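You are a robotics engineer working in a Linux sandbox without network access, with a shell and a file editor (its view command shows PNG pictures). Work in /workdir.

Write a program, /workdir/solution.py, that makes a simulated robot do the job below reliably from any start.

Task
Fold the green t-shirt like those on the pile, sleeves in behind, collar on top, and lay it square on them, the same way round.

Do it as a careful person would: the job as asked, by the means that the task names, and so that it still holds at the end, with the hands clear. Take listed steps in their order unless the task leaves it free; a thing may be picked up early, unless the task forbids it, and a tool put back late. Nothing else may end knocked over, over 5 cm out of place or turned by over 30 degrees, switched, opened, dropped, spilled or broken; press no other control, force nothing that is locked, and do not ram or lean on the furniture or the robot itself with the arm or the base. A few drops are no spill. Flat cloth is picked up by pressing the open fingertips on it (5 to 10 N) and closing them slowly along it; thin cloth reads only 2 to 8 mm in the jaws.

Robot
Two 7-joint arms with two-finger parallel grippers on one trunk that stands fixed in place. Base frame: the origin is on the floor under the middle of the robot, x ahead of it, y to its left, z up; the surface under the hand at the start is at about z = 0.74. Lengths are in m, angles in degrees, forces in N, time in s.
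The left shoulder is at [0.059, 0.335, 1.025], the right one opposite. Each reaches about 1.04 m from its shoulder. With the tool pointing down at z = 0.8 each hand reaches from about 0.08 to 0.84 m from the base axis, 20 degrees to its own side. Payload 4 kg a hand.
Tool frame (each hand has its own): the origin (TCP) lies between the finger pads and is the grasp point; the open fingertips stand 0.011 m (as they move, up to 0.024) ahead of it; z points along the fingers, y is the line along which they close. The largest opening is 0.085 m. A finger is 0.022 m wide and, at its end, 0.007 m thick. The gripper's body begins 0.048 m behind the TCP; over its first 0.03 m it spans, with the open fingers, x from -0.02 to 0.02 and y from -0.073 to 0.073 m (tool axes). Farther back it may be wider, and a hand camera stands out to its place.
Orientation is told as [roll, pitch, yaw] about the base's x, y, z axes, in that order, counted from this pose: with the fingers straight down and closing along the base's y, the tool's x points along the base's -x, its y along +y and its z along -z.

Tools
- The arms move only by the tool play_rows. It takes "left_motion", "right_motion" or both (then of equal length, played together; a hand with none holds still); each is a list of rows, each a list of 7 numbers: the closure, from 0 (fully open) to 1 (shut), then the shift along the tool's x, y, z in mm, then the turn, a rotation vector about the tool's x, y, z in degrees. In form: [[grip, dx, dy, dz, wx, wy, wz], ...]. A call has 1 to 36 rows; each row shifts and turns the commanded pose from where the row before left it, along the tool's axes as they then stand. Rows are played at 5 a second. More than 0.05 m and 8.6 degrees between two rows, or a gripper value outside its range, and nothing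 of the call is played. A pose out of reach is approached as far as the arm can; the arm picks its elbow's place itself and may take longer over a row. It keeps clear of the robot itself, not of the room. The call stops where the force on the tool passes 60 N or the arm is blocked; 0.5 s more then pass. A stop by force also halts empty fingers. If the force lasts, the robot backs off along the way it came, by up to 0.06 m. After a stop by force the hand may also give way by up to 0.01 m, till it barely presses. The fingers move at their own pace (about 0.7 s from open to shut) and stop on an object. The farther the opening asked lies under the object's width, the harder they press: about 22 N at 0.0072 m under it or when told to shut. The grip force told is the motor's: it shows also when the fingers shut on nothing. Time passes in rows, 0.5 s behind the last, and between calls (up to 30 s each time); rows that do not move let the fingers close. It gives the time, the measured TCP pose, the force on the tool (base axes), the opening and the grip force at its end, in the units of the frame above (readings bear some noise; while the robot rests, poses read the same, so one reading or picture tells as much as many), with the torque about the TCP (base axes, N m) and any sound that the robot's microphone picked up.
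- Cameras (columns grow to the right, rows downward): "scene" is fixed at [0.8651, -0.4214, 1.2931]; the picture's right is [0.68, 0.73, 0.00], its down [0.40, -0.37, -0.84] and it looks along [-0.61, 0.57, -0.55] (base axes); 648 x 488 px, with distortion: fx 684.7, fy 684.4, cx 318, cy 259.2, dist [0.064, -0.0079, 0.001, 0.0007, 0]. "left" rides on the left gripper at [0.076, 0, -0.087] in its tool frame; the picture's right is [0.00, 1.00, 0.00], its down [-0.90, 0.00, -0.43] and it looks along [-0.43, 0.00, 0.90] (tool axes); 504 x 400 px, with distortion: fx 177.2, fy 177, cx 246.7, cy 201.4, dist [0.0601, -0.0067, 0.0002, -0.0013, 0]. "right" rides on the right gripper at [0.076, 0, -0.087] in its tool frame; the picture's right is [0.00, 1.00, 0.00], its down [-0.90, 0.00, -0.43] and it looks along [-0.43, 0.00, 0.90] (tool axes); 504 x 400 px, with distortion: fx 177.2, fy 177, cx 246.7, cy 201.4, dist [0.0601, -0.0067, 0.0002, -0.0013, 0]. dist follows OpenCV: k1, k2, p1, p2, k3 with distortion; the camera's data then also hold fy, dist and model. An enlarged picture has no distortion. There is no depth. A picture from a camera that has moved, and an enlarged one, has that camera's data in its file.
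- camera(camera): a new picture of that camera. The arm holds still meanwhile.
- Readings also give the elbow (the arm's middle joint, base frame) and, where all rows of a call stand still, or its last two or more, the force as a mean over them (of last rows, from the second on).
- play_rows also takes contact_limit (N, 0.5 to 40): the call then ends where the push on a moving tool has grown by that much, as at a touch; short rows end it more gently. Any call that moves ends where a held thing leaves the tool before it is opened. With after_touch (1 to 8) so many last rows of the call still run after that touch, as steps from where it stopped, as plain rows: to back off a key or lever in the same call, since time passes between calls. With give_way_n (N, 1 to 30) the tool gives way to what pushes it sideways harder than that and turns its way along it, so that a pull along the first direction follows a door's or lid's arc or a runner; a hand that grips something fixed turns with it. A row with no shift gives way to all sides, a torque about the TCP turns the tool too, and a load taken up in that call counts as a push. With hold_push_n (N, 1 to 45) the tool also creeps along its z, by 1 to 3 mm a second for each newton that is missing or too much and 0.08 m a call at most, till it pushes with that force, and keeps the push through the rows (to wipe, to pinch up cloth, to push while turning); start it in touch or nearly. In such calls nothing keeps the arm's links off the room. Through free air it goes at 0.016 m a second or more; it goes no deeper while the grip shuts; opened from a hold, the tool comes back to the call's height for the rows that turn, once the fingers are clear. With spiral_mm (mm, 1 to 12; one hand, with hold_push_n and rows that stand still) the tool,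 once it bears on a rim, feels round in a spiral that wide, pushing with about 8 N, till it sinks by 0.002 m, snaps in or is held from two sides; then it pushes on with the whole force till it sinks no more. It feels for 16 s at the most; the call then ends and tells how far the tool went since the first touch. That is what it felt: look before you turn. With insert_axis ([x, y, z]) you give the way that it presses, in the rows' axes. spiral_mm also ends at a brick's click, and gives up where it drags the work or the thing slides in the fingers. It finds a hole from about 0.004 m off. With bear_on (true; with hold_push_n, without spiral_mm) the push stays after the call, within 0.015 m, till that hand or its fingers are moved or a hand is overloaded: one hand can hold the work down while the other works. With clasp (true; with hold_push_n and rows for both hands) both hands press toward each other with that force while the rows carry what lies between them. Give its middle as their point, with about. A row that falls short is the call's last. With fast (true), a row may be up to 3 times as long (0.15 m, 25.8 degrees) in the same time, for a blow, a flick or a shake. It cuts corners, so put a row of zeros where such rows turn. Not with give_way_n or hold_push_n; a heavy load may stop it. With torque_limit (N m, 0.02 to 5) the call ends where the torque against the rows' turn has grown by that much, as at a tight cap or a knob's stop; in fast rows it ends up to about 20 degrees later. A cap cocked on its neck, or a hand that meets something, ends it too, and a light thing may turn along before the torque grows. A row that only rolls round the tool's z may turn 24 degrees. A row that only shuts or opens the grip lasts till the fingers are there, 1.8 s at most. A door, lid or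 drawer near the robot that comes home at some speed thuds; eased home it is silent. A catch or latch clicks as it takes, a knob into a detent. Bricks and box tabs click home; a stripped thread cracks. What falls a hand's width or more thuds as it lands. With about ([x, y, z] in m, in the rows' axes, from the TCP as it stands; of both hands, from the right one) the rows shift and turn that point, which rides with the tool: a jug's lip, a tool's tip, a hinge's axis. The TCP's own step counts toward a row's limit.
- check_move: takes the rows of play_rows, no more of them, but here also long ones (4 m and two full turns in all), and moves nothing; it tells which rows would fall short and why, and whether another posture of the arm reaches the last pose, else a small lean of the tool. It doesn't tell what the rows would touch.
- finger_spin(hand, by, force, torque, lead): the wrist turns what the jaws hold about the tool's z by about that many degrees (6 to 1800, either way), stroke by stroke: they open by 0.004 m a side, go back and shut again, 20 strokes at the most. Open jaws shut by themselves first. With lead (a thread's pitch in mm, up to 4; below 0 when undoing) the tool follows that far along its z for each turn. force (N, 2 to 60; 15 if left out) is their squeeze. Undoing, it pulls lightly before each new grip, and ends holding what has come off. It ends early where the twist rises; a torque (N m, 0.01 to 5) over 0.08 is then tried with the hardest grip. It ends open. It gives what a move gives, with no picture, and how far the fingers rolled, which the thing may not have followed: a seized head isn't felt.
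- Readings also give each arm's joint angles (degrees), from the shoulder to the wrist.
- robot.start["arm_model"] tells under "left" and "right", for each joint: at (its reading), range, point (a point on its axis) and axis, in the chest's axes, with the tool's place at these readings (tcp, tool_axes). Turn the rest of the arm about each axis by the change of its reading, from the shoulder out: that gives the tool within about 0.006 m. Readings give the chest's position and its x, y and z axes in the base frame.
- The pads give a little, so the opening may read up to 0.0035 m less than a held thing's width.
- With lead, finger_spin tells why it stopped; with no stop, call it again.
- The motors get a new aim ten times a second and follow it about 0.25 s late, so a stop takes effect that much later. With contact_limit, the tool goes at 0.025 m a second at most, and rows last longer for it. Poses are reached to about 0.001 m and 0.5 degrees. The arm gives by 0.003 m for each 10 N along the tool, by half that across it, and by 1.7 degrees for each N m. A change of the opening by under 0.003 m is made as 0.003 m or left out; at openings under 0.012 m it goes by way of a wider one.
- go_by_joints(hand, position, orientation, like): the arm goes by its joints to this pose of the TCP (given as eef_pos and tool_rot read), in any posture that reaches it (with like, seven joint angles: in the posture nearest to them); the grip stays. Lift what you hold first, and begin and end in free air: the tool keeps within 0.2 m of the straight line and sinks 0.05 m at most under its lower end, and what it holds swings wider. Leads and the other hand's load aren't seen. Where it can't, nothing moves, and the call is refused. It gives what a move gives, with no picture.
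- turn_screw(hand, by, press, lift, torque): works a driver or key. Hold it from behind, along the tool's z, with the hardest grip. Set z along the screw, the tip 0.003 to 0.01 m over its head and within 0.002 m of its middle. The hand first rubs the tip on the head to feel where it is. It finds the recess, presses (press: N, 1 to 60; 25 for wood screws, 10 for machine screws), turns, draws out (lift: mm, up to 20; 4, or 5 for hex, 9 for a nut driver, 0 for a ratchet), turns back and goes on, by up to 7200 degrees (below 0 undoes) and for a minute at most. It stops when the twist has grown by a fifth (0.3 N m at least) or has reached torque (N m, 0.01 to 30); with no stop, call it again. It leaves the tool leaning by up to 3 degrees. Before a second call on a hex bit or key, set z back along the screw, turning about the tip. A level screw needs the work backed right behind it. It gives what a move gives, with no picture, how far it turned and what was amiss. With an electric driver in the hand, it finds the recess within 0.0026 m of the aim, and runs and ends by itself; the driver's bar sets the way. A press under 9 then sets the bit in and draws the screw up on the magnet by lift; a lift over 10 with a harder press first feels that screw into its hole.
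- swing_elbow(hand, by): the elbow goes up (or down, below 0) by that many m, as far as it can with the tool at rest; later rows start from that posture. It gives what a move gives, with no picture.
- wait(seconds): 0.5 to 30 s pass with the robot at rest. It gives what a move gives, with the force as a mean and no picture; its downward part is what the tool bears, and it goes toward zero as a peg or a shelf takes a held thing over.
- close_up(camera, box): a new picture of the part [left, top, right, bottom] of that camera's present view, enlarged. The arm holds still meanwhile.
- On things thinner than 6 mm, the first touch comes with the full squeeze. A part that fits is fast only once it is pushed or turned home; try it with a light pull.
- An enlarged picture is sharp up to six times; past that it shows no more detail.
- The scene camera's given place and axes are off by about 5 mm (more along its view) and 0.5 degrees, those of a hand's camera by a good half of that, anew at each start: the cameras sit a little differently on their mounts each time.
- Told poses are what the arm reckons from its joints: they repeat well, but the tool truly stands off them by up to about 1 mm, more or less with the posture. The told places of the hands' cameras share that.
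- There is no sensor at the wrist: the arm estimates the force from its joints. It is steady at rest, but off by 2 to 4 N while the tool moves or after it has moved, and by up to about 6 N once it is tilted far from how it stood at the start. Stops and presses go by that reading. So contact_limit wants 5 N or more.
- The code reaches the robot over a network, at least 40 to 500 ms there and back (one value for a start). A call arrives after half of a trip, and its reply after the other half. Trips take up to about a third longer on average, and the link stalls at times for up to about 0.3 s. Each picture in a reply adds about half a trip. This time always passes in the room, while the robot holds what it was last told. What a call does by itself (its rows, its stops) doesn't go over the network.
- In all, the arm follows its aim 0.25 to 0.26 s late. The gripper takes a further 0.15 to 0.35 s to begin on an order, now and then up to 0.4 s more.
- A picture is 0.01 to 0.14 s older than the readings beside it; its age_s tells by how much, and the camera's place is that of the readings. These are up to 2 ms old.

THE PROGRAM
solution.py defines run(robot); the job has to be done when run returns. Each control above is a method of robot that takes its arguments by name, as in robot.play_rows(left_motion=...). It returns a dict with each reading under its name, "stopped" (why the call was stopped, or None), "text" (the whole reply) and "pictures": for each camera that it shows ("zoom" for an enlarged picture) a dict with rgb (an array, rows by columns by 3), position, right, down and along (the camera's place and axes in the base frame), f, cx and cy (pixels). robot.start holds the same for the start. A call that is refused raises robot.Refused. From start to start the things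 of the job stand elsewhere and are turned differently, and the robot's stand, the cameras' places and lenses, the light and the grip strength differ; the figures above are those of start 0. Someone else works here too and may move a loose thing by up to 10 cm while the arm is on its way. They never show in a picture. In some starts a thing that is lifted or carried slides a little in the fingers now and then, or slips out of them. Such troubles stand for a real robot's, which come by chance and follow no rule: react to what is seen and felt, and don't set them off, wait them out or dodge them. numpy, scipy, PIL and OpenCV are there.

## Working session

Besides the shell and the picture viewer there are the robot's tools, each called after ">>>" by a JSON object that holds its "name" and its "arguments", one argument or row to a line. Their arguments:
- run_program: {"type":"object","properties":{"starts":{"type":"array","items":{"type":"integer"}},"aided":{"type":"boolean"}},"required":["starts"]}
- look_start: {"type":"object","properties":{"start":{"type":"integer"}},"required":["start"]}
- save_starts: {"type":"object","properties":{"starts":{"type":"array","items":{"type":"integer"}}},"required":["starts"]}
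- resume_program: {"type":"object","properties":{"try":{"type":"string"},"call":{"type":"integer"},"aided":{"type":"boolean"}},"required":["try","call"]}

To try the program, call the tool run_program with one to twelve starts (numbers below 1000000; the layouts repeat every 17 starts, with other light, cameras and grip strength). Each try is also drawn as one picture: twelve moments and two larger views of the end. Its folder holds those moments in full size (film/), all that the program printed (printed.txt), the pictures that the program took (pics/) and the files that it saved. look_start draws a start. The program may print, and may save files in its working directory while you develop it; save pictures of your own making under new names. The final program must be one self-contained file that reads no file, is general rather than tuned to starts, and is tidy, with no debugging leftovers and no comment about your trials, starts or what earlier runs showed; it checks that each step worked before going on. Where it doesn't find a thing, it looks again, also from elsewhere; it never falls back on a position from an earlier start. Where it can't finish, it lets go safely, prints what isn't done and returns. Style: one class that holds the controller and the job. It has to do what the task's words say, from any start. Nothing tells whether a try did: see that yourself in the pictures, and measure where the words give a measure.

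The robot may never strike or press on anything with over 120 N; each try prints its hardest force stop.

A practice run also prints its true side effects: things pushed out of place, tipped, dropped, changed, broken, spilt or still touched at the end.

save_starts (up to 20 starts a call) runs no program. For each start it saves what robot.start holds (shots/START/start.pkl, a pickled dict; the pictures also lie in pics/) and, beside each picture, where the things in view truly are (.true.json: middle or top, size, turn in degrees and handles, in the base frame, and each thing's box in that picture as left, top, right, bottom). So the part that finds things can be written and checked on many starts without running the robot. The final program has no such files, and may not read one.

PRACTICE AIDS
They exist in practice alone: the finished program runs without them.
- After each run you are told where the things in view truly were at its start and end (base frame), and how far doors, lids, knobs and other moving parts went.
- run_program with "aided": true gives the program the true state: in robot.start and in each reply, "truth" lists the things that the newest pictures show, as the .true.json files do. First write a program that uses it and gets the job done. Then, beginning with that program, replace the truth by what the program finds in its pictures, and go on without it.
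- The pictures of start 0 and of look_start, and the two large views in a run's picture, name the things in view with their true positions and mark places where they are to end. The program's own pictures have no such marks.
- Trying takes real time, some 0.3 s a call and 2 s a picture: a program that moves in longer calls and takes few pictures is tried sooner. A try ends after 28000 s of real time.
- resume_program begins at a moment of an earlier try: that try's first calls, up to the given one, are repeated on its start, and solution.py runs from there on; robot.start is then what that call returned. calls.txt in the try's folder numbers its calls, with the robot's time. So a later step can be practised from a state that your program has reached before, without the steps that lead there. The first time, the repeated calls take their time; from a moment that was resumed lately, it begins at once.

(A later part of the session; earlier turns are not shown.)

```bash
cd /workdir && cat src/main.py
```

```text
"""Fold a t-shirt with two arms and lay it square on the pile.

The shirt is hung from its hem corners and turned half round in two quarter turns, spread out
face down, folded at both sides and at the hem, and turned over on to the pile by its last fold.
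"""
from contextlib import suppress

import cv2
import numpy as np
from scipy.spatial.transform import Rotation

HANDS = ("left", "right")
SIDE = {"left": 1.0, "right": -1.0}
SHOULDER = {hand: np.array([0.059, 0.335 * SIDE[hand], 1.025]) for hand in HANDS}
UPPER_ARM, FOREARM, WRIST_TO_TIP, TCP_TO_TIP = 0.421, 0.314, 0.334, 0.024
TOOL_DOWN = np.diag([-1.0, 1.0, -1.0])
FULL_OPENING = 0.085

TABLE = 0.74
LOOK_HEIGHT = 1.146
TURN_X, NEAREST_X = 0.61, 0.248
CELL = 0.002
GRID_X, GRID_Y = np.meshgrid(np.arange(0.1, 1.1, CELL), np.arange(-0.7, 0.8, CELL), indexing="ij")

SHIRT_LENGTH, HEM_SPAN, SLEEVE_SPAN = 0.645, 0.455, 0.58
P = dict(mf=-0.012, mn=0.008, fl0=35, fl1=10, nl0=20, nl1=30, back=0.28, wl=0.3, fs=60, ns=35, el=0.3, hl=50, dip=0.01, pitch=8, arch=0.55, gap=0.17, roll=38, depth=0.042, over=0.04, end=0.005)


class ShirtFolder:
    """A pose is [x, y, z, yaw, lean_x, lean_y, grip]: the place of the shut fingertips, the turn
    about the vertical, the way and the degrees that the tool points off the vertical, the closure.
    A step that goes wrong raises RuntimeError."""

    def __init__(self, robot):
        self.robot = robot
        self.state = robot.start
        self.aim = {hand: self.measured(hand) for hand in HANDS}

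    # ------------------------------------------------------------------ geometry

    @staticmethod
    def unit(degrees):
        return np.array([np.cos(np.radians(degrees)), np.sin(np.radians(degrees))])

    @staticmethod
    def bearing(vector):
        return np.degrees(np.arctan2(vector[1], vector[0]))

    @staticmethod
    def wrapped(degrees, period=360):
        return (degrees + period / 2) % period - period / 2

    @staticmethod
    def axes(pose):
        lean = Rotation.from_rotvec([pose[5], -pose[4], 0.0], degrees=True)
        return (lean * Rotation.from_euler("z", pose[3], degrees=True)).as_matrix() @ TOOL_DOWN

    def slant(self, axes, yaw_near):
        """The yaw and lean of a pose with these tool axes."""
        along = axes[:, 2]
        lean = np.degrees(np.arccos(np.clip(-along[2], -1, 1))) * self.unit(self.bearing(along))
        upright = Rotation.from_rotvec([-lean[1], lean[0], 0.0], degrees=True).as_matrix() @ axes
        return np.array([yaw_near + self.wrapped(self.bearing(-upright[:, 0]) - yaw_near), *lean])

    def turned(self, vector, degrees):
        cos, sin = self.unit(degrees)
        return np.array([cos * vector[0] - sin * vector[1], sin * vector[0] + cos * vector[1]])

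    # ------------------------------------------------------------------ arms

    def tool(self, hand):
        turn = Rotation.from_euler("xyz", self.state[hand + "_tool_rot"], degrees=True)
        return np.array(self.state[hand + "_eef_pos"], float), turn.as_matrix() @ TOOL_DOWN

    def measured(self, hand):
        tcp, axes = self.tool(hand)
        yaw = self.bearing(tcp - SHOULDER[hand]) + SIDE[hand] * (180 - self.state[hand + "_joint angles"][6])
        opening = self.state[hand + "_grip_width"]
        return np.array([*(tcp + TCP_TO_TIP * axes[:, 2]), *self.slant(axes, yaw),
                         1.0 if opening < 0.02 else self.closure(opening)])

    @staticmethod
    def closure(opening):
        return max(0.0, 1 - opening / FULL_OPENING)

    def pose(self, hand, xy, z, yaw=None, lean=(0, 0), grip=None):
        now = self.aim[hand]
        return np.array([xy[0], xy[1], z, now[3] if yaw is None else yaw, *lean, now[6] if grip is None else grip])

    def within_reach(self, hand, pose, toward=None):
        """The pose with its lean changed as far as the arm needs to get there."""
        way = self.unit(self.bearing(pose[:3] - SHOULDER[hand]) if toward is None else toward)
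        extra = np.arange(-30, 90.0, 0.5)
        leans = pose[4:6] + extra[:, None] * way
        tilt = np.radians(np.linalg.norm(leans, axis=1, keepdims=True)) + 1e-9
        along = np.hstack([np.radians(leans) / tilt * np.sin(tilt), -np.cos(tilt)])
        wrist = pose[:3] - WRIST_TO_TIP * along - SHOULDER[hand]
        span = np.linalg.norm(wrist, axis=1)
        bend = np.arccos(np.clip((FOREARM ** 2 + span ** 2 - UPPER_ARM ** 2) / (2 * FOREARM * span), -1, 1))
        rise = np.arcsin(wrist[:, 2] / span) - bend
        level = wrist[:, :2] / np.linalg.norm(wrist[:, :2], axis=1, keepdims=True)
        forearm = np.column_stack([level * np.cos(rise)[:, None], np.sin(rise)])
        wrist_angle = np.degrees(np.arccos(np.clip((forearm * along).sum(axis=1), -1, 1)))
        miss = np.abs(span - np.clip(span, 0.28, 0.718)) + np.maximum(wrist_angle - 100, 0) / 200
        return np.array([*pose[:4], *leans[np.argmin(miss + 1e-5 * np.abs(extra))], pose[6]])

    def track(self, start, goal, step, least):
        """Evenly spaced poses from start to goal, as few as the limits of a row allow."""
        shares = np.linspace(0, 1, 25)
        dense = {hand: np.array([self.within_reach(hand, start[hand] + share * (goal[hand] - start[hand]))
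                                 for share in shares]) for hand in goal}
        effort = np.full(len(shares) - 1, 1e-6)
        for poses in dense.values():
            change = np.diff(poses, axis=0)
            effort = np.maximum(effort, np.linalg.norm(change[:, :3], axis=1) / step)
            effort = np.maximum(effort, np.linalg.norm(change[:, 3:6], axis=1) / 8.0)
        spent = np.r_[0, np.cumsum(effort)]
        marks = np.linspace(0, spent[-1], max(least, int(np.ceil(spent[-1]))) + 1)[1:]
        return [{hand: np.array([np.interp(mark, spent, column) for column in dense[hand].T]) for hand in goal}
                for mark in marks]

    def rows(self, hand, poses):
        tcp, axes = self.tool(hand)
        rows = []
        for pose in poses:
            wanted = self.axes(pose)
            shift = axes.T @ (pose[:3] - TCP_TO_TIP * wanted[:, 2] - tcp)
            turn = Rotation.from_matrix(axes.T @ wanted).as_rotvec(degrees=True)
            shift *= 0.0495 / max(np.linalg.norm(shift), 0.0495)
            turn *= 8.5 / max(np.linalg.norm(turn), 8.5)
            rows.append([float(np.clip(pose[6], 0, 1)), *(1000 * shift).tolist(), *turn.tolist()])
            tcp, axes = tcp + axes @ shift, axes @ Rotation.from_rotvec(turn, degrees=True).as_matrix()
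        return rows

    def move(self, *ways, **options):
        """Go through the ways. Each holds a pose per hand, and maybe 'step' (m a row) or 'rows'."""
        hands = [hand for hand in HANDS if any(hand in way for way in ways)]
        goal = {hand: self.aim[hand] for hand in hands}
        path = []
        for way in ways:
            start, goal = goal, {hand: way.get(hand, goal[hand]) for hand in hands}
            path += self.track(start, goal, way.get("step", 0.045), way.get("rows", 1))
        for first in range(0, len(path), 36):
            part = path[first:first + 36]
            motions = {hand + "_motion": self.rows(hand, [poses[hand] for poses in part]) for hand in hands}
            self.state = self.robot.play_rows(**motions, **options)
            short = max(np.linalg.norm(self.measured(hand)[:3] - part[-1][hand][:3]) for hand in hands)
            if options or self.state["stopped"] or short > 0.02:
                for hand in hands:
                    self.aim[hand] = np.r_[self.measured(hand)[:6], part[-1][hand][6]]
                if not options:
                    raise RuntimeError(self.state["stopped"] or "an arm fell short of its way")
                return
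        self.aim.update(goal)

    def joints(self, hand, pose, swing):
        """The joint angles for a pose, with the elbow swung outward from its highest place by that angle."""
        mirror = np.diag([1.0, SIDE[hand], 1.0])
        tool = mirror @ self.axes(pose) @ mirror
        wrist = mirror @ (pose[:3] - SHOULDER[hand]) - WRIST_TO_TIP * tool[:, 2]
        span = np.linalg.norm(wrist)
        lift = np.arccos(np.clip((UPPER_ARM ** 2 + span ** 2 - FOREARM ** 2) / (2 * UPPER_ARM * span), -1, 1))
        hinge = np.cross([0, 0, 1], wrist)
        hinge = Rotation.from_rotvec(-swing * wrist / span, degrees=True).apply(hinge / np.linalg.norm(hinge))
        upper = Rotation.from_rotvec(-lift * hinge).apply(wrist / span)
        shoulder = Rotation.from_matrix(np.column_stack([np.cross(hinge, upper), hinge, upper]))
        elbow = np.degrees(np.arccos(np.clip(upper @ (wrist - UPPER_ARM * upper) / FOREARM, -1, 1)))
        hand_turn = (shoulder * Rotation.from_euler("y", elbow, degrees=True)).inv() * Rotation.from_matrix(tool)
        first, last = (turn.as_euler("ZYZ", degrees=True) for turn in (shoulder, hand_turn))
        return np.r_[-first[0], first[1:], elbow, last[:2], self.wrapped(last[2] + 180)]

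    def set_elbow(self, hand, swing=5):
        """Rows let the posture drift; this puts it right while the hand stays in free air."""
        pose = self.within_reach(hand, self.aim[hand])
        like = self.joints(hand, pose, swing)
        if np.abs(like - self.state[hand + "_joint angles"]).max() > 20:
            axes = self.axes(pose)
            with suppress(self.robot.Refused):
                self.state = self.robot.go_by_joints(
                    hand=hand, position=(pose[:3] - TCP_TO_TIP * axes[:, 2]).tolist(), like=like.tolist(),
                    orientation=Rotation.from_matrix(axes @ TOOL_DOWN).as_euler("xyz", degrees=True).tolist())

    def shifted(self, hands, by=(0, 0, 0), grip=None, **pace):
        """A way that takes the hands on by the same shift."""
        way = {hand: self.aim[hand] + np.r_[by, 0, 0, 0, 0] for hand in hands}
        if grip is not None:
            for pose in way.values():
                pose[6] = grip
        return {**way, **pace}

    def pair(self, centre, z, turn, span, yaws, **pace):
        """A way with the hands a span apart, their line turned from the left-right one."""
        half = self.unit(90 + turn) * span / 2
        return {**{hand: self.pose(hand, np.add(centre, SIDE[hand] * half), z, yaws[hand] + turn) for hand in HANDS},
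                **pace}

    # ------------------------------------------------------------------ handling cloth

    def grasp(self, hand, xy, closing, opening, lean=0.0, yaw=None, toward=None, dip=0.0):
        """The pose with both open fingertips on the table round xy, closing along that bearing.
        The finger at that bearing stands lower than the other by the dip."""
        outward = self.bearing(xy - SHOULDER[hand][:2]) if toward is None else toward
        toward = outward + self.wrapped(closing + 90 - outward, 180)
        camera_up = toward + 180 * SIDE[hand]
        yaw = camera_up if yaw is None else yaw + self.wrapped(camera_up - yaw, 180)
        lean = lean * self.unit(toward) - np.degrees(np.arcsin(dip / opening)) * self.unit(closing)
        pose = self.pose(hand, xy, TABLE, yaw, lean, self.closure(opening))
        pose = self.within_reach(hand, pose, toward)
        tilt = np.radians(np.linalg.norm(pose[4:6]))
        pose[:3] += 0.010 * np.r_[np.sin(tilt) * self.unit(toward), np.sin(tilt)]
        return pose

    @staticmethod
    def above(grasps, height, **pace):
        return {**{hand: pose + [0, 0, height, 0, 0, 0, 0] for hand, pose in grasps.items()}, **pace}

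    def pinch(self, grasps, inward, sweeps=None, clearance=0.006, push=7):
        """Press the open fingertips on the cloth and close them, shifting each hand by its sweep.
        A hand that comes up empty tries again a little farther inward."""
        for _ in range(3):
            self.move(self.above(grasps, 0.05), self.above(grasps, clearance, step=0.025))
            shut = self.shifted(grasps, grip=1.0, rows=3)
            for hand in grasps if sweeps else ():
                shut[hand][:2] += sweeps[hand]
            self.move(self.shifted(grasps, rows=3), shut, hold_push_n=push)
            grasps = {hand: pose + np.r_[0.011 * inward[hand], np.zeros(5)]
                      for hand, pose in grasps.items() if not self.holds(hand)}
            if not grasps:
                break
            self.move(self.shifted(grasps, (0, 0, 0.03)))
        self.check_hold()

    def holds(self, hand):
        return self.state[hand + "_grip_width"] > 0.001

    def check_hold(self):
        for hand in HANDS:
            if not self.holds(hand):
                raise RuntimeError(f"the {hand} hand holds no cloth")

    def let_go(self, onward=(0, 0), rise=0.01):
        """Open the fingers and brush the cloth that stood between them over."""
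        grip = self.closure(0.035)
        self.move(self.shifted(HANDS, grip=grip), self.shifted(HANDS, (*onward, rise), grip, step=0.015),
                  self.shifted(HANDS, (*onward, 0.08), grip, step=0.03))

    def turn_flap(self, marks, outward, ends, rise, arch, slanted=False):
        """Carry the pinched flap over the fold line, which passes through each hand's mark, while
        each hand turns to its end's yaw and lean. It comes down steeply, or else slanted."""
        ways = []
        for share in np.linspace(0, 1, 11)[1:]:
            done = (1 - np.cos(np.pi * share)) / 2
            way = {"step": 0.035}
            for hand in HANDS:
                pose = self.aim[hand]
                radius = (pose[:2] - marks[hand]) @ outward
                lift = rise * share + arch * radius * np.sin(np.pi * (done if slanted else share))
                way[hand] = pose + np.r_[-2 * radius * done * outward, lift, done * (ends[hand] - pose[3:6]), 0]
            ways.append(way)
        self.move(*ways)
        self.check_hold()
        self.let_go(-0.025 * outward)

    # ------------------------------------------------------------------ eyes

    def picture(self, hand):
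        return self.robot.camera(camera=hand)["pictures"][hand]

    @staticmethod
    def top_view(pictures, z):
        """The plane at height z seen from above, in colours relative to the table's white.
        Each cell comes from the nearest camera that sees it past the fingers; unseen ones are 0."""
        view = np.zeros(GRID_X.shape + (3,), np.float32)
        nearest = np.full(GRID_X.shape, np.inf)
        for picture in pictures:
            rgb = cv2.GaussianBlur(np.asarray(picture["rgb"], np.float32), (0, 0), 0.8)
            brightness = rgb.sum(axis=2)
            rgb /= np.median(rgb[brightness >= np.percentile(brightness, 85)], axis=0)
            rays = np.dstack([GRID_X, GRID_Y, np.full_like(GRID_X, z)]) - picture["position"]
            depth = np.maximum(rays @ picture["along"], 1e-3)
            x, y = rays @ picture["right"] / depth, rays @ picture["down"] / depth
            k1, k2, p1, p2, k3 = picture.get("dist", np.zeros(5))
            r2 = np.minimum(x * x + y * y, 4.0)
            scale = 1 + k1 * r2 + k2 * r2 ** 2 + k3 * r2 ** 3
< truncated lines 286-364 >
...X.min())
        self.wall = edge + 0.735
        self.collar_x = max(edge, 0.265)
        self.middle_x = max(edge + 0.26, 0.53)
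        clutter = (~bare & ~covered & view.any(axis=2)).astype(np.uint8)
        clutter = cv2.morphologyEx(clutter, cv2.MORPH_OPEN, np.ones((7, 7), np.uint8)) > 0
        band = (GRID_X > self.collar_x + 0.06) & (GRID_X < self.collar_x + 0.25)
        left = np.percentile(GRID_Y[pile], 0.5)
        right = GRID_Y[clutter & band & (GRID_Y < centre[1])].max(initial=left - SLEEVE_SPAN - 0.1)
        self.room = (right, left)
        self.middle_y = min((left + right) / 2 - 0.015, left - SLEEVE_SPAN / 2 - 0.045)
        return self.points(shirt)

    def quarter_turn(self, shirt):
        """Hang the shirt from its hem corners and set it down with the hem toward the left."""
        corners = {hand: self.corner(shirt, (1, SIDE[hand])) for hand in HANDS}
        turn = self.bearing(corners["left"] - corners["right"]) - 90
        spots = {hand: corners[hand] - 0.014 * self.unit(turn) - 0.02 * SIDE[hand] * self.unit(turn + 90)
                 for hand in HANDS}
        yaws = {"left": 270, "right": -90}
        grasps = {hand: self.grasp(hand, spots[hand], turn, 0.045, yaw=yaws[hand]) for hand in HANDS}
        self.move(self.above(grasps, 0.15))
        self.pinch(grasps, {hand: -self.unit(turn + 45 * SIDE[hand]) for hand in HANDS})
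        centre, top = (spots["left"] + spots["right"]) / 2, TABLE + SHIRT_LENGTH + 0.01
        x, y, span = self.middle_x, max(-0.13, self.room[0] + 0.17), HEM_SPAN - 0.02
        self.move(self.shifted(HANDS, (0, 0, 0.05), step=0.02),
                  self.pair((TURN_X, centre[1]), 1.08, 0, span - 0.01, yaws),
                  *[self.pair((TURN_X, centre[1] + share * (y - centre[1])), top, -90 * share, span, yaws)
                    for share in np.linspace(0, 1, 7)])
        self.check_hold()
        ways = [self.pair((x, y + shift), TABLE + height, -90, span, yaws)
                for shift, height in ((-0.03, 0.55), (0.0, 0.2), (0.18, 0.025), (0.21, 0.012))]
        for way in ways[2:]:
            way["right"][4:6] = 15 * self.unit(55)
        self.move(*ways)
        self.let_go()
        return x, y + 0.1

    def spread(self, heap):
        """Take the hem corners with the other hands, turn on, and lay the shirt out with its collar near."""
        corners = {"left": self.corner(heap, (-0.7, 1)), "right": self.corner(heap, (0.7, 1))}
        grasps = {"left": self.grasp("left", corners["left"] + (0.015, -0.014), 15, 0.045, yaw=285),
                  "right": self.grasp("right", corners["right"] + (-0.016, -0.014), 145, 0.045)}
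        yaws = {hand: grasps[hand][3] - 90 for hand in HANDS}
        self.move({"left": self.pose("left", (grasps["left"][0], grasps["left"][1] + 0.1), 0.95, 200),
                   "right": self.pose("right", (0.65, grasps["right"][1] - 0.2), 0.95, -120)}, self.above(grasps, 0.1))
        self.pinch(grasps, {"left": self.unit(-45), "right": self.unit(-135)})
        top, span = TABLE + SHIRT_LENGTH + 0.015, np.linalg.norm(self.aim["left"][:2] - self.aim["right"][:2]) + 0.005
        high, start = np.array([TURN_X, 0.03]), np.array([NEAREST_X, self.middle_y])
        self.move(self.shifted(HANDS, (0, 0, 0.05), step=0.02), self.pair(high, 1.08, 90, span - 0.01, yaws),
                  *[self.pair(high + share * ((0.5, self.middle_y) - high), top, 90 - 90 * share, span - 0.01, yaws)
                    for share in np.linspace(0, 1, 7)],
                  self.pair(start + (0.05, 0), top, 0, span, yaws, step=0.035), self.pair(start, top, 0, span, yaws, rows=4))
        self.check_hold()
        hem = self.collar_x + 0.625
        self.move(*[self.pair((x, self.middle_y), TABLE + height, 0, span, yaws)
                    for x, height in ((NEAREST_X + 0.03, 0.595), (hem - 0.31, 0.3), (hem - 0.045, 0.04), (hem, 0.015))])
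        self.check_hold()
        self.let_go()

    def measure_side(self, shirt, far, shift):
        """The shirt's middle line, which lies that far left of the shape's, and where to pinch one side."""
        collar, side = shirt[:, 0].min(), SIDE[far]
        middle, along, width = self.sides(shirt, collar + 0.32, collar + 0.54)
        across = self.turned(along, 90)
        hem = self.edge_at(shirt, middle, along, side * (width / 2 - 0.025))
        hem = middle + (hem - 0.022) * along + side * (width / 2 - 0.022) * across
        tip = self.corner(shirt[shirt[:, 0] < collar + 0.25], side * across - 0.45 * along)
        limit = self.room[1] - 0.055 if far == "left" else self.room[0] + 0.042
        aside = (tip - middle) @ across - side * max(0.026, side * (tip[1] - limit))
        sleeve = middle + (0.032 - self.edge_at(shirt, middle, -along, -aside)) * along + aside * across
        return {"middle": middle + shift * across, "along": along, "width": width, "hem": hem, "sleeve": sleeve}

    def fold_side(self, far, shape, width):
        """Fold the side of the hand `far` in: that hand takes the hem corner, the other the sleeve."""
        near, side = HANDS[far == "left"], SIDE[far]
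        outward, askew = self.turned(shape["along"], 90 * side), 50 * side
        closing = {far: self.bearing(outward), near: self.bearing(outward) + askew}
        held, openings = {far: shape["hem"], near: shape["sleeve"]}, {far: 0.036, near: 0.042}
        sweeps = {hand: -openings[hand] / 2 * self.unit(closing[hand]) for hand in HANDS}
        crossing = np.interp(side * held[near][1], (0.12, 0.42), (0, 1))
        leans = {far: P["fl0"] + P["fl1"] * crossing, near: P["nl0"] + P["nl1"] * crossing}
        grasps = {hand: self.grasp(hand, held[hand] - sweeps[hand], closing[hand], openings[hand], leans[hand])
                  for hand in HANDS}
        waiting = grasps[near] + np.r_[-P["back"] * outward, 0.1, 0, 0, 0, 0]
        waiting[4:6] *= P["wl"]
        self.move({**self.above(grasps, 0.1), near: waiting})
        self.set_elbow(far, P["fs"])
        self.set_elbow(near, P["ns"])
        self.move(self.above(grasps, 0.06))
        self.pinch(grasps, {hand: -outward for hand in HANDS}, sweeps, push=9)
        marks = {far: shape["middle"] + (width / 2 + P["mf"]) * outward, near: shape["middle"] + (width / 2 + P["mn"]) * outward}
        ends = {far: self.aim[far][3:6], near: np.r_[self.aim[near][3] - 2 * askew, P["el"] * self.aim[near][4:6]]}
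        self.turn_flap(marks, outward, ends, 0.012, 0.65)
        self.move({far: self.pose(far, (0.7, self.middle_y + 0.2 * side), 0.95),
                   near: self.pose(near, (0.42, self.middle_y - 0.15 * side), 0.9)})

    def fold_hem(self, strip, length):
        """Fold the hem of the narrow strip up toward the collar."""
        middle, along, _ = self.sides(strip, strip[:, 0].min() + 0.08, strip[:, 0].max() - 0.06)
        inside = min(self.edge_at(strip, middle, along, aside) for aside in np.linspace(-0.08, 0.08, 9)) - 0.026
        inside = min(inside, self.wall - 0.055 - middle[0])
        grasps, sweeps, askew = {}, {}, {}
        for hand in HANDS:
            held = middle + inside * along + 0.07 * SIDE[hand] * self.turned(along, 90)
            depth = self.edge_at(strip, middle, along, 0.09 * SIDE[hand]) - inside
            depth = min(depth, self.wall - 0.032 - held[0])
            for askew[hand] in SIDE[hand] * np.arange(15, 60, 5):
                closing = self.bearing(along) + askew[hand]
                opening = min((depth + 0.012) / self.unit(askew[hand])[0], 0.075)
                sweeps[hand] = -opening / 2 * self.unit(closing)
                grasps[hand] = self.grasp(hand, held - sweeps[hand], closing, opening, toward=closing - 90 * SIDE[hand],
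                                          dip=P["dip"])
                if np.linalg.norm(grasps[hand][4:6]) < P["hl"]:
                    break
        self.move(self.above(grasps, 0.12))
        self.pinch(grasps, {hand: -along for hand in HANDS}, sweeps, 0.012, push=9)
        mark = middle + (((strip - middle) @ along).min() + length + 0.004) * along
        ends = {hand: np.array([80 * SIDE[hand], -8, -38 * SIDE[hand]]) for hand in HANDS}
        self.turn_flap({hand: mark for hand in HANDS}, along, ends, 0.018, P["arch"], slanted=True)

    def outline(self, mask):
        """A folded shirt's centre, direction, length and width."""
        points = self.points(mask)
        near, far = points[:, 0].min(), points[:, 0].max()
        middle, along, width = self.sides(points, near + 0.04, far - 0.07)
        reach = (points - middle) @ along
        near, far = np.percentile(reach, 0.5) - CELL, reach.max()
        return {"centre": middle + (near + far) / 2 * along, "along": along, "length": far - near, "width": width}

    def print_centre(self, view, mask):
        """The middle of the light print on a shirt, or None where none shows."""
        inside = cv2.erode(mask.astype(np.uint8), np.ones((15, 15), np.uint8)) > 0
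        light = inside & (view[..., 0] > 0.2 + np.median(view[mask, 0]))
        return self.points(light).mean(axis=0) if light.sum() * CELL ** 2 > 0.0005 else None

    def picture_over(self, xy):
        self.move({"left": self.pose("left", (xy[0] - 0.045, xy[1]), LOOK_HEIGHT, 180, grip=1.0)})
        return self.picture("left")

    def measure_pile(self):
        """The pile's outline, and its height from how its print shifts between two places of the camera."""
        pictures, marks = [], []
        for aside in (-0.12, 0.0):
            pictures.append(self.picture_over(self.pile_at + (0, aside)))
            view = self.top_view(pictures[-1:], TABLE)
            mask = self.garment_at(view, self.pile_at + (0, 0.05))
            self.pile_at = self.points(mask).mean(axis=0)
            marks.append(self.print_centre(view, mask))
        if marks[0] is None or marks[1] is None:
            raise RuntimeError("the top of the pile is not in sight")
        base = np.subtract(pictures[1]["position"], pictures[0]["position"])[:2]
        shift = (marks[0] - marks[1]) @ base / (base @ base)
        top = TABLE + (pictures[1]["position"][2] - TABLE) * shift / (1 + shift)
        pile = self.outline(self.garment_at(self.top_view(pictures[-1:], top - 0.006), self.pile_at))
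        return {**pile, "top": top}

    def carrying(self, centre, z, turn, dip=0, **pace):
        """A way with both hands on the fold. They keep their roll against it, so that it stays
        straight, and pitch about it as far as the right arm needs to get there."""
        way = self.pair(centre, z, turn, P["gap"], {"left": 90, "right": -90}, **pace)
        for pitch in range(0, 90, 2):
            axes = {hand: Rotation.from_euler("ZY", (turn, dip - share * pitch), degrees=True).as_matrix()
                    @ self.axes([0, 0, 0, way[hand][3] - turn, 0, roll])
                    for hand, share, roll in (("left", 0.35, 0), ("right", 1, P["roll"]))}
            if np.linalg.norm(way["right"][:3] - WRIST_TO_TIP * axes["right"][:, 2] - SHOULDER["right"]) < 0.716:
                break
        for hand in HANDS:
            way[hand][3:6] = self.slant(axes[hand], way[hand][3])
        return way

    def edge_at(self, points, middle, along, aside):
        """How far the shape reaches along that direction, in a lane that far left of its middle."""
        lane = np.abs((points - middle) @ self.turned(along, 90) - aside) < 0.012
        if not lane.any():
            raise RuntimeError("the shirt has not the shape it should have")
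        return ((points[lane] - middle) @ along).max()

    def pinch_fold(self, mask, depth=0.032, beyond=0.018, pitch=8, outer=1.0, push=7):
        packet = self.outline(mask)
        along, turn = packet["along"], self.bearing(packet["along"])
        reach = min(self.edge_at(self.points(mask), packet["centre"], along, side * P["gap"] / 2) for side in (1, -1))
        opening = depth + beyond
        middle = packet["centre"] + (reach + beyond - opening / 2) * along
        sweep = (0.5 - outer) * opening * along
        way = self.carrying(middle, TABLE + 0.005, turn, pitch)
        grasps = {hand: np.r_[way[hand][:6], self.closure(opening)] for hand in HANDS}
        self.move({hand: grasps[hand] + [0, 0.08 * SIDE[hand], 0.15, 0, 0, 0, 0] for hand in HANDS})
        self.pinch(grasps, {hand: -along for hand in HANDS}, {hand: sweep for hand in HANDS}, 0.012, push)
        return packet, middle + sweep, packet["length"] / 2 + reach - 0.008

    def stack(self, mask, pile):
        """Lift the folded shirt by its fold and lay it on the pile, collar first."""
        packet, held, hang = self.pinch_fold(mask)
        along, turn = packet["along"], self.bearing(packet["along"])
        top = pile["top"]
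        high = top + hang + 0.035
        self.move(self.carrying(held, TABLE + 0.05, turn, step=0.015),
                  *[self.carrying(held - back * along, z, turn)
                    for back, z in ((0.085, TABLE + 0.2), (0.19, TABLE + hang), (0.19, high))])
        self.check_hold()
        along, turn = pile["along"], self.bearing(pile["along"])
        end = pile["centre"] - (hang / 2 - 0.019) * along - 0.003 * self.turned(along, 90)
        beyond = end + (hang + P["over"]) * along
        self.move(self.carrying((beyond[0] - 0.15, beyond[1] - 0.22), high, turn, step=0.03),
                  self.carrying(beyond - 0.02 * along, high, turn, step=0.025), self.carrying(beyond, high, turn, rows=3))
        self.check_hold()
        self.move(*[self.carrying(end + (share * hang + 0.015) * along, top + share * hang + 0.018, turn, step=0.025)
                    for share in np.linspace(0.95, 0.1, 6)], self.carrying(end, top + 0.023, turn, step=0.015))
        self.let_go(-0.035 * along, 0.004)
        self.move({"left": self.pose("left", pile["centre"], 1.0), "right": self.pose("right", (0.45, -0.1), 1.0)})

    def look_at_shirt(self, xy=None, z=TABLE + 0.006):
        xy = (self.collar_x + 0.3, self.middle_y) if xy is None else xy
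        view = self.top_view(self.survey(xy), z)
        view[GRID_Y > self.room[1] - 0.004] = 0
        return self.garment_at(view, xy)

    def work(self):
        shirt = self.find_things()
        heap_at = self.quarter_turn(shirt)
        self.spread(self.points(self.look_at_shirt(heap_at)))
        width = 0.276
        shape = self.measure_side(self.points(self.look_at_shirt()), "left", 0)
        self.fold_side("left", shape, width)
        shape = self.measure_side(self.points(self.look_at_shirt()), "right", (shape["width"] - width) / 4)
        self.fold_side("right", shape, width)
        self.fold_hem(self.points(self.look_at_shirt()), 0.357)
        packet = self.look_at_shirt((self.collar_x + 0.2, self.middle_y), TABLE + 0.015)
        pile = self.measure_pile()
        self.stack(packet, pile)
        view = self.top_view([self.picture_over(pile["centre"])], pile["top"] + 0.018)
        return self.outline(self.garment_at(view, pile["centre"]))


def run(robot):
    ShirtFolder(robot).work()
```

```bash
cd /workdir && cat dev/log.py; echo ------; cat dev/sl2.py; echo ------; cat dev/kdry.py; echo -----; ls dev src runs | head -150
```

```text
import pickle, time, traceback, functools
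T0 = time.time()
LOG = open("log.txt", "w", buffering=1)
def say(*a):
    print(*a, file=LOG)
def short(v):
    if isinstance(v, dict): return {k: short(x) for k, x in v.items()}
    if isinstance(v, (np.ndarray, list, tuple)) and np.size(v) < 12: return np.round(np.asarray(v, float), 3).tolist()
    if isinstance(v, (float, np.floating)): return round(float(v), 3)
    return v if not isinstance(v, np.ndarray) else v.shape

class Logged(ShirtFolder):
    views = 0
    calls = 0
    stage = ""
    def move(self, *ways, **options):
        import inspect
        who = inspect.stack()[1].function
        try:
            return super().move(*ways, **options)
        finally:
            s = self.state
            say("%s t=%.1f real=%.0f" % (who, s["time"], time.time() - T0), (s["stopped"] or "")[:150], [l[:200] for l in s["text"].split("\n") if "reach" in l or "sound" in l or "clear" in l] or "")
            for h in HANDS:
                m = self.measured(h)
                say("    ", h[0].upper(), np.round(m[:3], 3), np.round(m[3:6]).astype(int), "F", s[h + "_contact_force"], "w%.4f" % s[h + "_grip_width"], np.round(s[h + "_joint angles"]).astype(int))
            if who in ("stack", "turn_flap") and s["left_grip_width"] < 0.02:
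                self.robot.camera(camera="scene")
                tr = self.robot.camera(camera="left").get("truth") or [] if who == "stack" else []
                for t in (tr["things"] if isinstance(tr, dict) else tr):
                    if t["name"] == "green t-shirt": say("  held own", t["own_corners"], "neck", t["neck"])
    def picture(self, hand):
        r = self.robot.camera(camera=hand)
        if hand == "left": self.views += 1
        pickle.dump({"pic": r["pictures"][hand], "truth": r.get("truth")}, open("v%d_%s.pkl" % (self.views, hand), "wb"))
        tr = r.get("truth") or []
        self.true = {t["name"]: t for t in (tr["things"] if isinstance(tr, dict) else tr)}
        t = self.true.get("green t-shirt")
        if t and hand == "left": say("  view", self.views, "own", t["own_corners"], "neck", t["neck"], "mid", t["centre"], "top", t["top_z"])
        return r["pictures"][hand]
for name in ("find_things", "measure_side", "outline", "measure_pile"):
    def wrap(name):
        def f(self, *a, **k):
            r = getattr(ShirtFolder, name)(self, *a, **k)
            say("  ==", name, short(r))
            return r
        return f
    if hasattr(ShirtFolder, name): setattr(Logged, name, wrap(name))
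def inspect_result(k):
    c = k.pile_at
    for i, dy in enumerate((-0.07, 0.05)):
        k.move({"left": k.pose("left", (c[0] - 0.045, c[1] + dy), 1.10, 180, grip=1.0)})
        u = 247 + dy * 177 / 0.4 * FLIP
        r = k.robot.close_up(camera="left", box=[int(u - 110), 20, int(u + 110), 230])
        pickle.dump({"pic": r["pictures"]["zoom"]}, open("stereo%d.pkl" % i, "wb"))
    k.move({"left": k.pose("left", (c[0], c[1] + 0.03), 1.14), "right": k.pose("right", (c[0], c[1] - 0.32), 0.95, -90, (0, 30), 1.0)},
           {"right": k.pose("right", (c[0], c[1] - 0.3), 0.8, -90, (0, 65), 1.0)})
    r = k.robot.close_up(camera="right", box=[117, 10, 387, 170])
    pickle.dump({"pic": r["pictures"]["zoom"]}, open("side.pkl", "wb"))
FLIP = 1
def run(robot):
    k = Logged(robot)
    try:
        k.work()
    except Exception:
        say(traceback.format_exc()); print(traceback.format_exc()[-400:])
        k.robot.camera(camera="scene")
        return
    inspect_result(k)

------
import sys; sys.path[:0]=['/workdir/src','/workdir/dev']
from sleeves import *
old={(o['r'],o['side']):o for o in pickle.load(open('/workdir/dev/sleeves.pkl','rb'))}
rows=[]
for r in [r for a in sys.argv[1:] for r in sorted(glob.glob(f'/workdir/runs/{a}*'))]:
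    a,t=shape(r,'v4'); c=a[:,0].min(); m,al,w=k.sides(a,c+0.32,c+0.54)
    for side in (1,-1):
        ac=side*k.turned(al,90); u=(a-m)@al; v=(a-m)@ac
        keep=(v<0.37); u,v=u[keep],v[keep]
        u0=u[np.abs(v-0.11)<0.012].min()
        ext=lambda d:v[np.abs(u-u0-d)<0.003].max()
        s=(u<u0+0.3); sup=(v[s]-1.0*(u[s]-u0)).max(); sup2=(v[s]-0.45*(u[s]-u0)).max()
        o=old.get((r[-11:],side))
        rows.append((sup2,'%s %s e06 %3d e08 %3d sup1 %3d sup.45 %3d e21 %3d step %s res %s'%(r[-11:].replace('start',''),'LR'[side<0],1000*ext(0.06),1000*ext(0.08),1000*sup,1000*sup2,1000*(ext(0.21)-w/2),o and int(o['step']*1000),o and int(1000*o['res'][:4].max()))))
for _,l in sorted(rows)[:34]: print(l)
------
import sys; sys.path[:0]=['/workdir/src','/workdir/dev']
import json, glob
import main; from main import *
from fake import Fake
class K(ShirtFolder):
    def picture(self,hand): return None
    def move(self,*w,**o):
        try: super().move(*w)
        except RuntimeError as e: self.robot.stat[self.robot.stage]['err']=9
        if VERBOSE: print(self.robot.stage,*[(np.round(self.measured(h)[:3],3).tolist(),np.round(self.state[h+'_joint angles']).astype(int).tolist()) for h in HANDS])
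def rect(x0,x1,y0,y1): return ShirtFolder.points((GRID_X>x0)&(GRID_X<x1)&(GRID_Y>y0)&(GRID_Y<y1))
def one(s):
    th={}
    for f in glob.glob(f'/workdir/shots/{s}/pics/*.true.json'):
        for t in json.load(open(f))['things']: th[t['name']]=t
    gx,gy=th['small martini glass']['centre'][:2]; edge=gx-0.362; yp=gy+0.821
    B,A=[np.array(c[:2]) for c in th['green t-shirt']['own_corners'][:2]]
    r=Fake(s); k=K(r)
    k.survey((0.52,0)); k.picture_over(np.array(th['green t-shirt']['centre'][:2])+(0,0.3))
    k.room=(yp-0.785,yp-0.135); k.collar_x=c=max(edge,0.265); k.middle_x=max(edge+0.26,0.53); k.middle_y=m=yp-0.475; k.pile_at=np.array([edge+0.218,yp])
    r.stage='quarter'; x,y=k.quarter_turn(np.array([A+(0.01,0),B+(0.02,0)])); k.survey((x,y))
    r.stage='spread'; k.spread(rect(x-.23,x+.23,y-.1,y+.125)); k.survey((c+.3,m))
    sh=(np.vstack([rect(c+.02,c+.635,m-.237,m+.237),rect(c+.12,c+.22,m-.3,m+.3)]))
    for h in HANDS:
        r.stage='side '+h; k.fold_side(h,k.measure_side(sh,h,0),.276); k.survey((c+.3,m))
    r.stage='hem'; k.fold_hem(rect(c+.015,c+.64,m-.14,m+.14),.33); k.survey((c+.2,m))
    r.stage='look'; k.picture_over(k.pile_at-(0,.12)); k.picture_over(k.pile_at)
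    r.stage='stack'; k.stack((GRID_X>c+.02)&(GRID_X<c+.35)&(abs(GRID_Y-m)<.137),{"centre":k.pile_at,"along":np.array([1.,0]),"length":.35,"width":.27,"top":.779})
    k.picture_over(k.pile_at)
    for st in r.stat.values(): st['wall']=yp+0.175-st.pop('ymax'); st['board']=st.pop('ymin')-(yp-0.9)
    if TRACE:
        for t in [t for t in r.trace if t[0]==TRACE][::4]: print(*t[1:])
    return r.stat,r.t
for a in [a for a in sys.argv if '=' in a]:
    main.P[a.split('=')[0]]=float(a.split('=')[1]); sys.argv.remove(a)
TRACE=None
if sys.argv[-1][0]=='@': TRACE=sys.argv.pop()[1:].replace('_',' ')
VERBOSE=False
if __name__=='__main__':
    starts=[int(a) for a in sys.argv[1:]] or [7,12,2,16,0,9,6]
    from multiprocessing import Pool
    res=Pool(2).map(one,starts)
    for stage in ([TRACE] if TRACE else res[0][0]):
        out=[]
        for key,f in (('err',max),('clear',min),('cam',min),('q4',max),('q6lo',min),('q6hi',max),('q7',max),('q3',max),('wall',min),('low',min)):
            v,s=f((r[0][stage][key],s) for r,s in zip(res,starts)); out.append('%s %s(%d)'%(key,('%.0f' if key[0]=='q' else '%.3f')%v,s))
        print('%-10s'%stage,*out)
    print('time',[round(r[1]) for r in res])
-----
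dev:
base.py
dry.py
e1.py
e10.py
e11.py
e12.py
e13.py
e2.py
e3.py
e4.py
e5.py
e6.py
e7.py
e8.py
e9.py
fake.py
final.py
hang.py
kdry.py
kin.py
log.py
mont.py
multi.py
one.py
pinches.py
prof.py
res_stack.py
skew.py
sl2.py
sleeves.pkl
sleeves.py
smooth.py
stages.py
table.py
tops.py
view.py
zoom.py
zoom2.py

runs:
002_start0
003_start0
004_start0
005_start0
006_start0
007_start0
008_start0
009_start0
010_start12
010_start14
010_start2
010_start7
011_start0
012_start1
012_start12
012_start14
012_start16
012_start2
012_start5
012_start7
012_start9
013_start12
013_start16
013_start2
013_start7
014_start12
014_start16
014_start2
014_start7
015_start12
015_start16
015_start2
015_start7
016_start2
017_start2
018_start12
018_start16
018_start2
018_start3
018_start5
018_start7
019_start17
019_start19
019_start21
019_start24
019_start26
019_start29
019_start31
019_start33
020_start34
020_start35
020_start36
020_start37
020_start39
020_start40
020_start41
020_start42
020_start44
020_start45
020_start46
020_start50
021_start35
022_start51
022_start52
022_start53
022_start54
022_start55
022_start56
022_start57
022_start58
022_start59
022_start60
022_start61
022_start62
023_start63
023_start64
023_start65
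023_start66
023_start67
023_start68
023_start69
023_start70
023_start71
023_start75
023_start76
023_start80

src:
main.py
main_014.py
main_018.py
main_019.py
main_020.py
```

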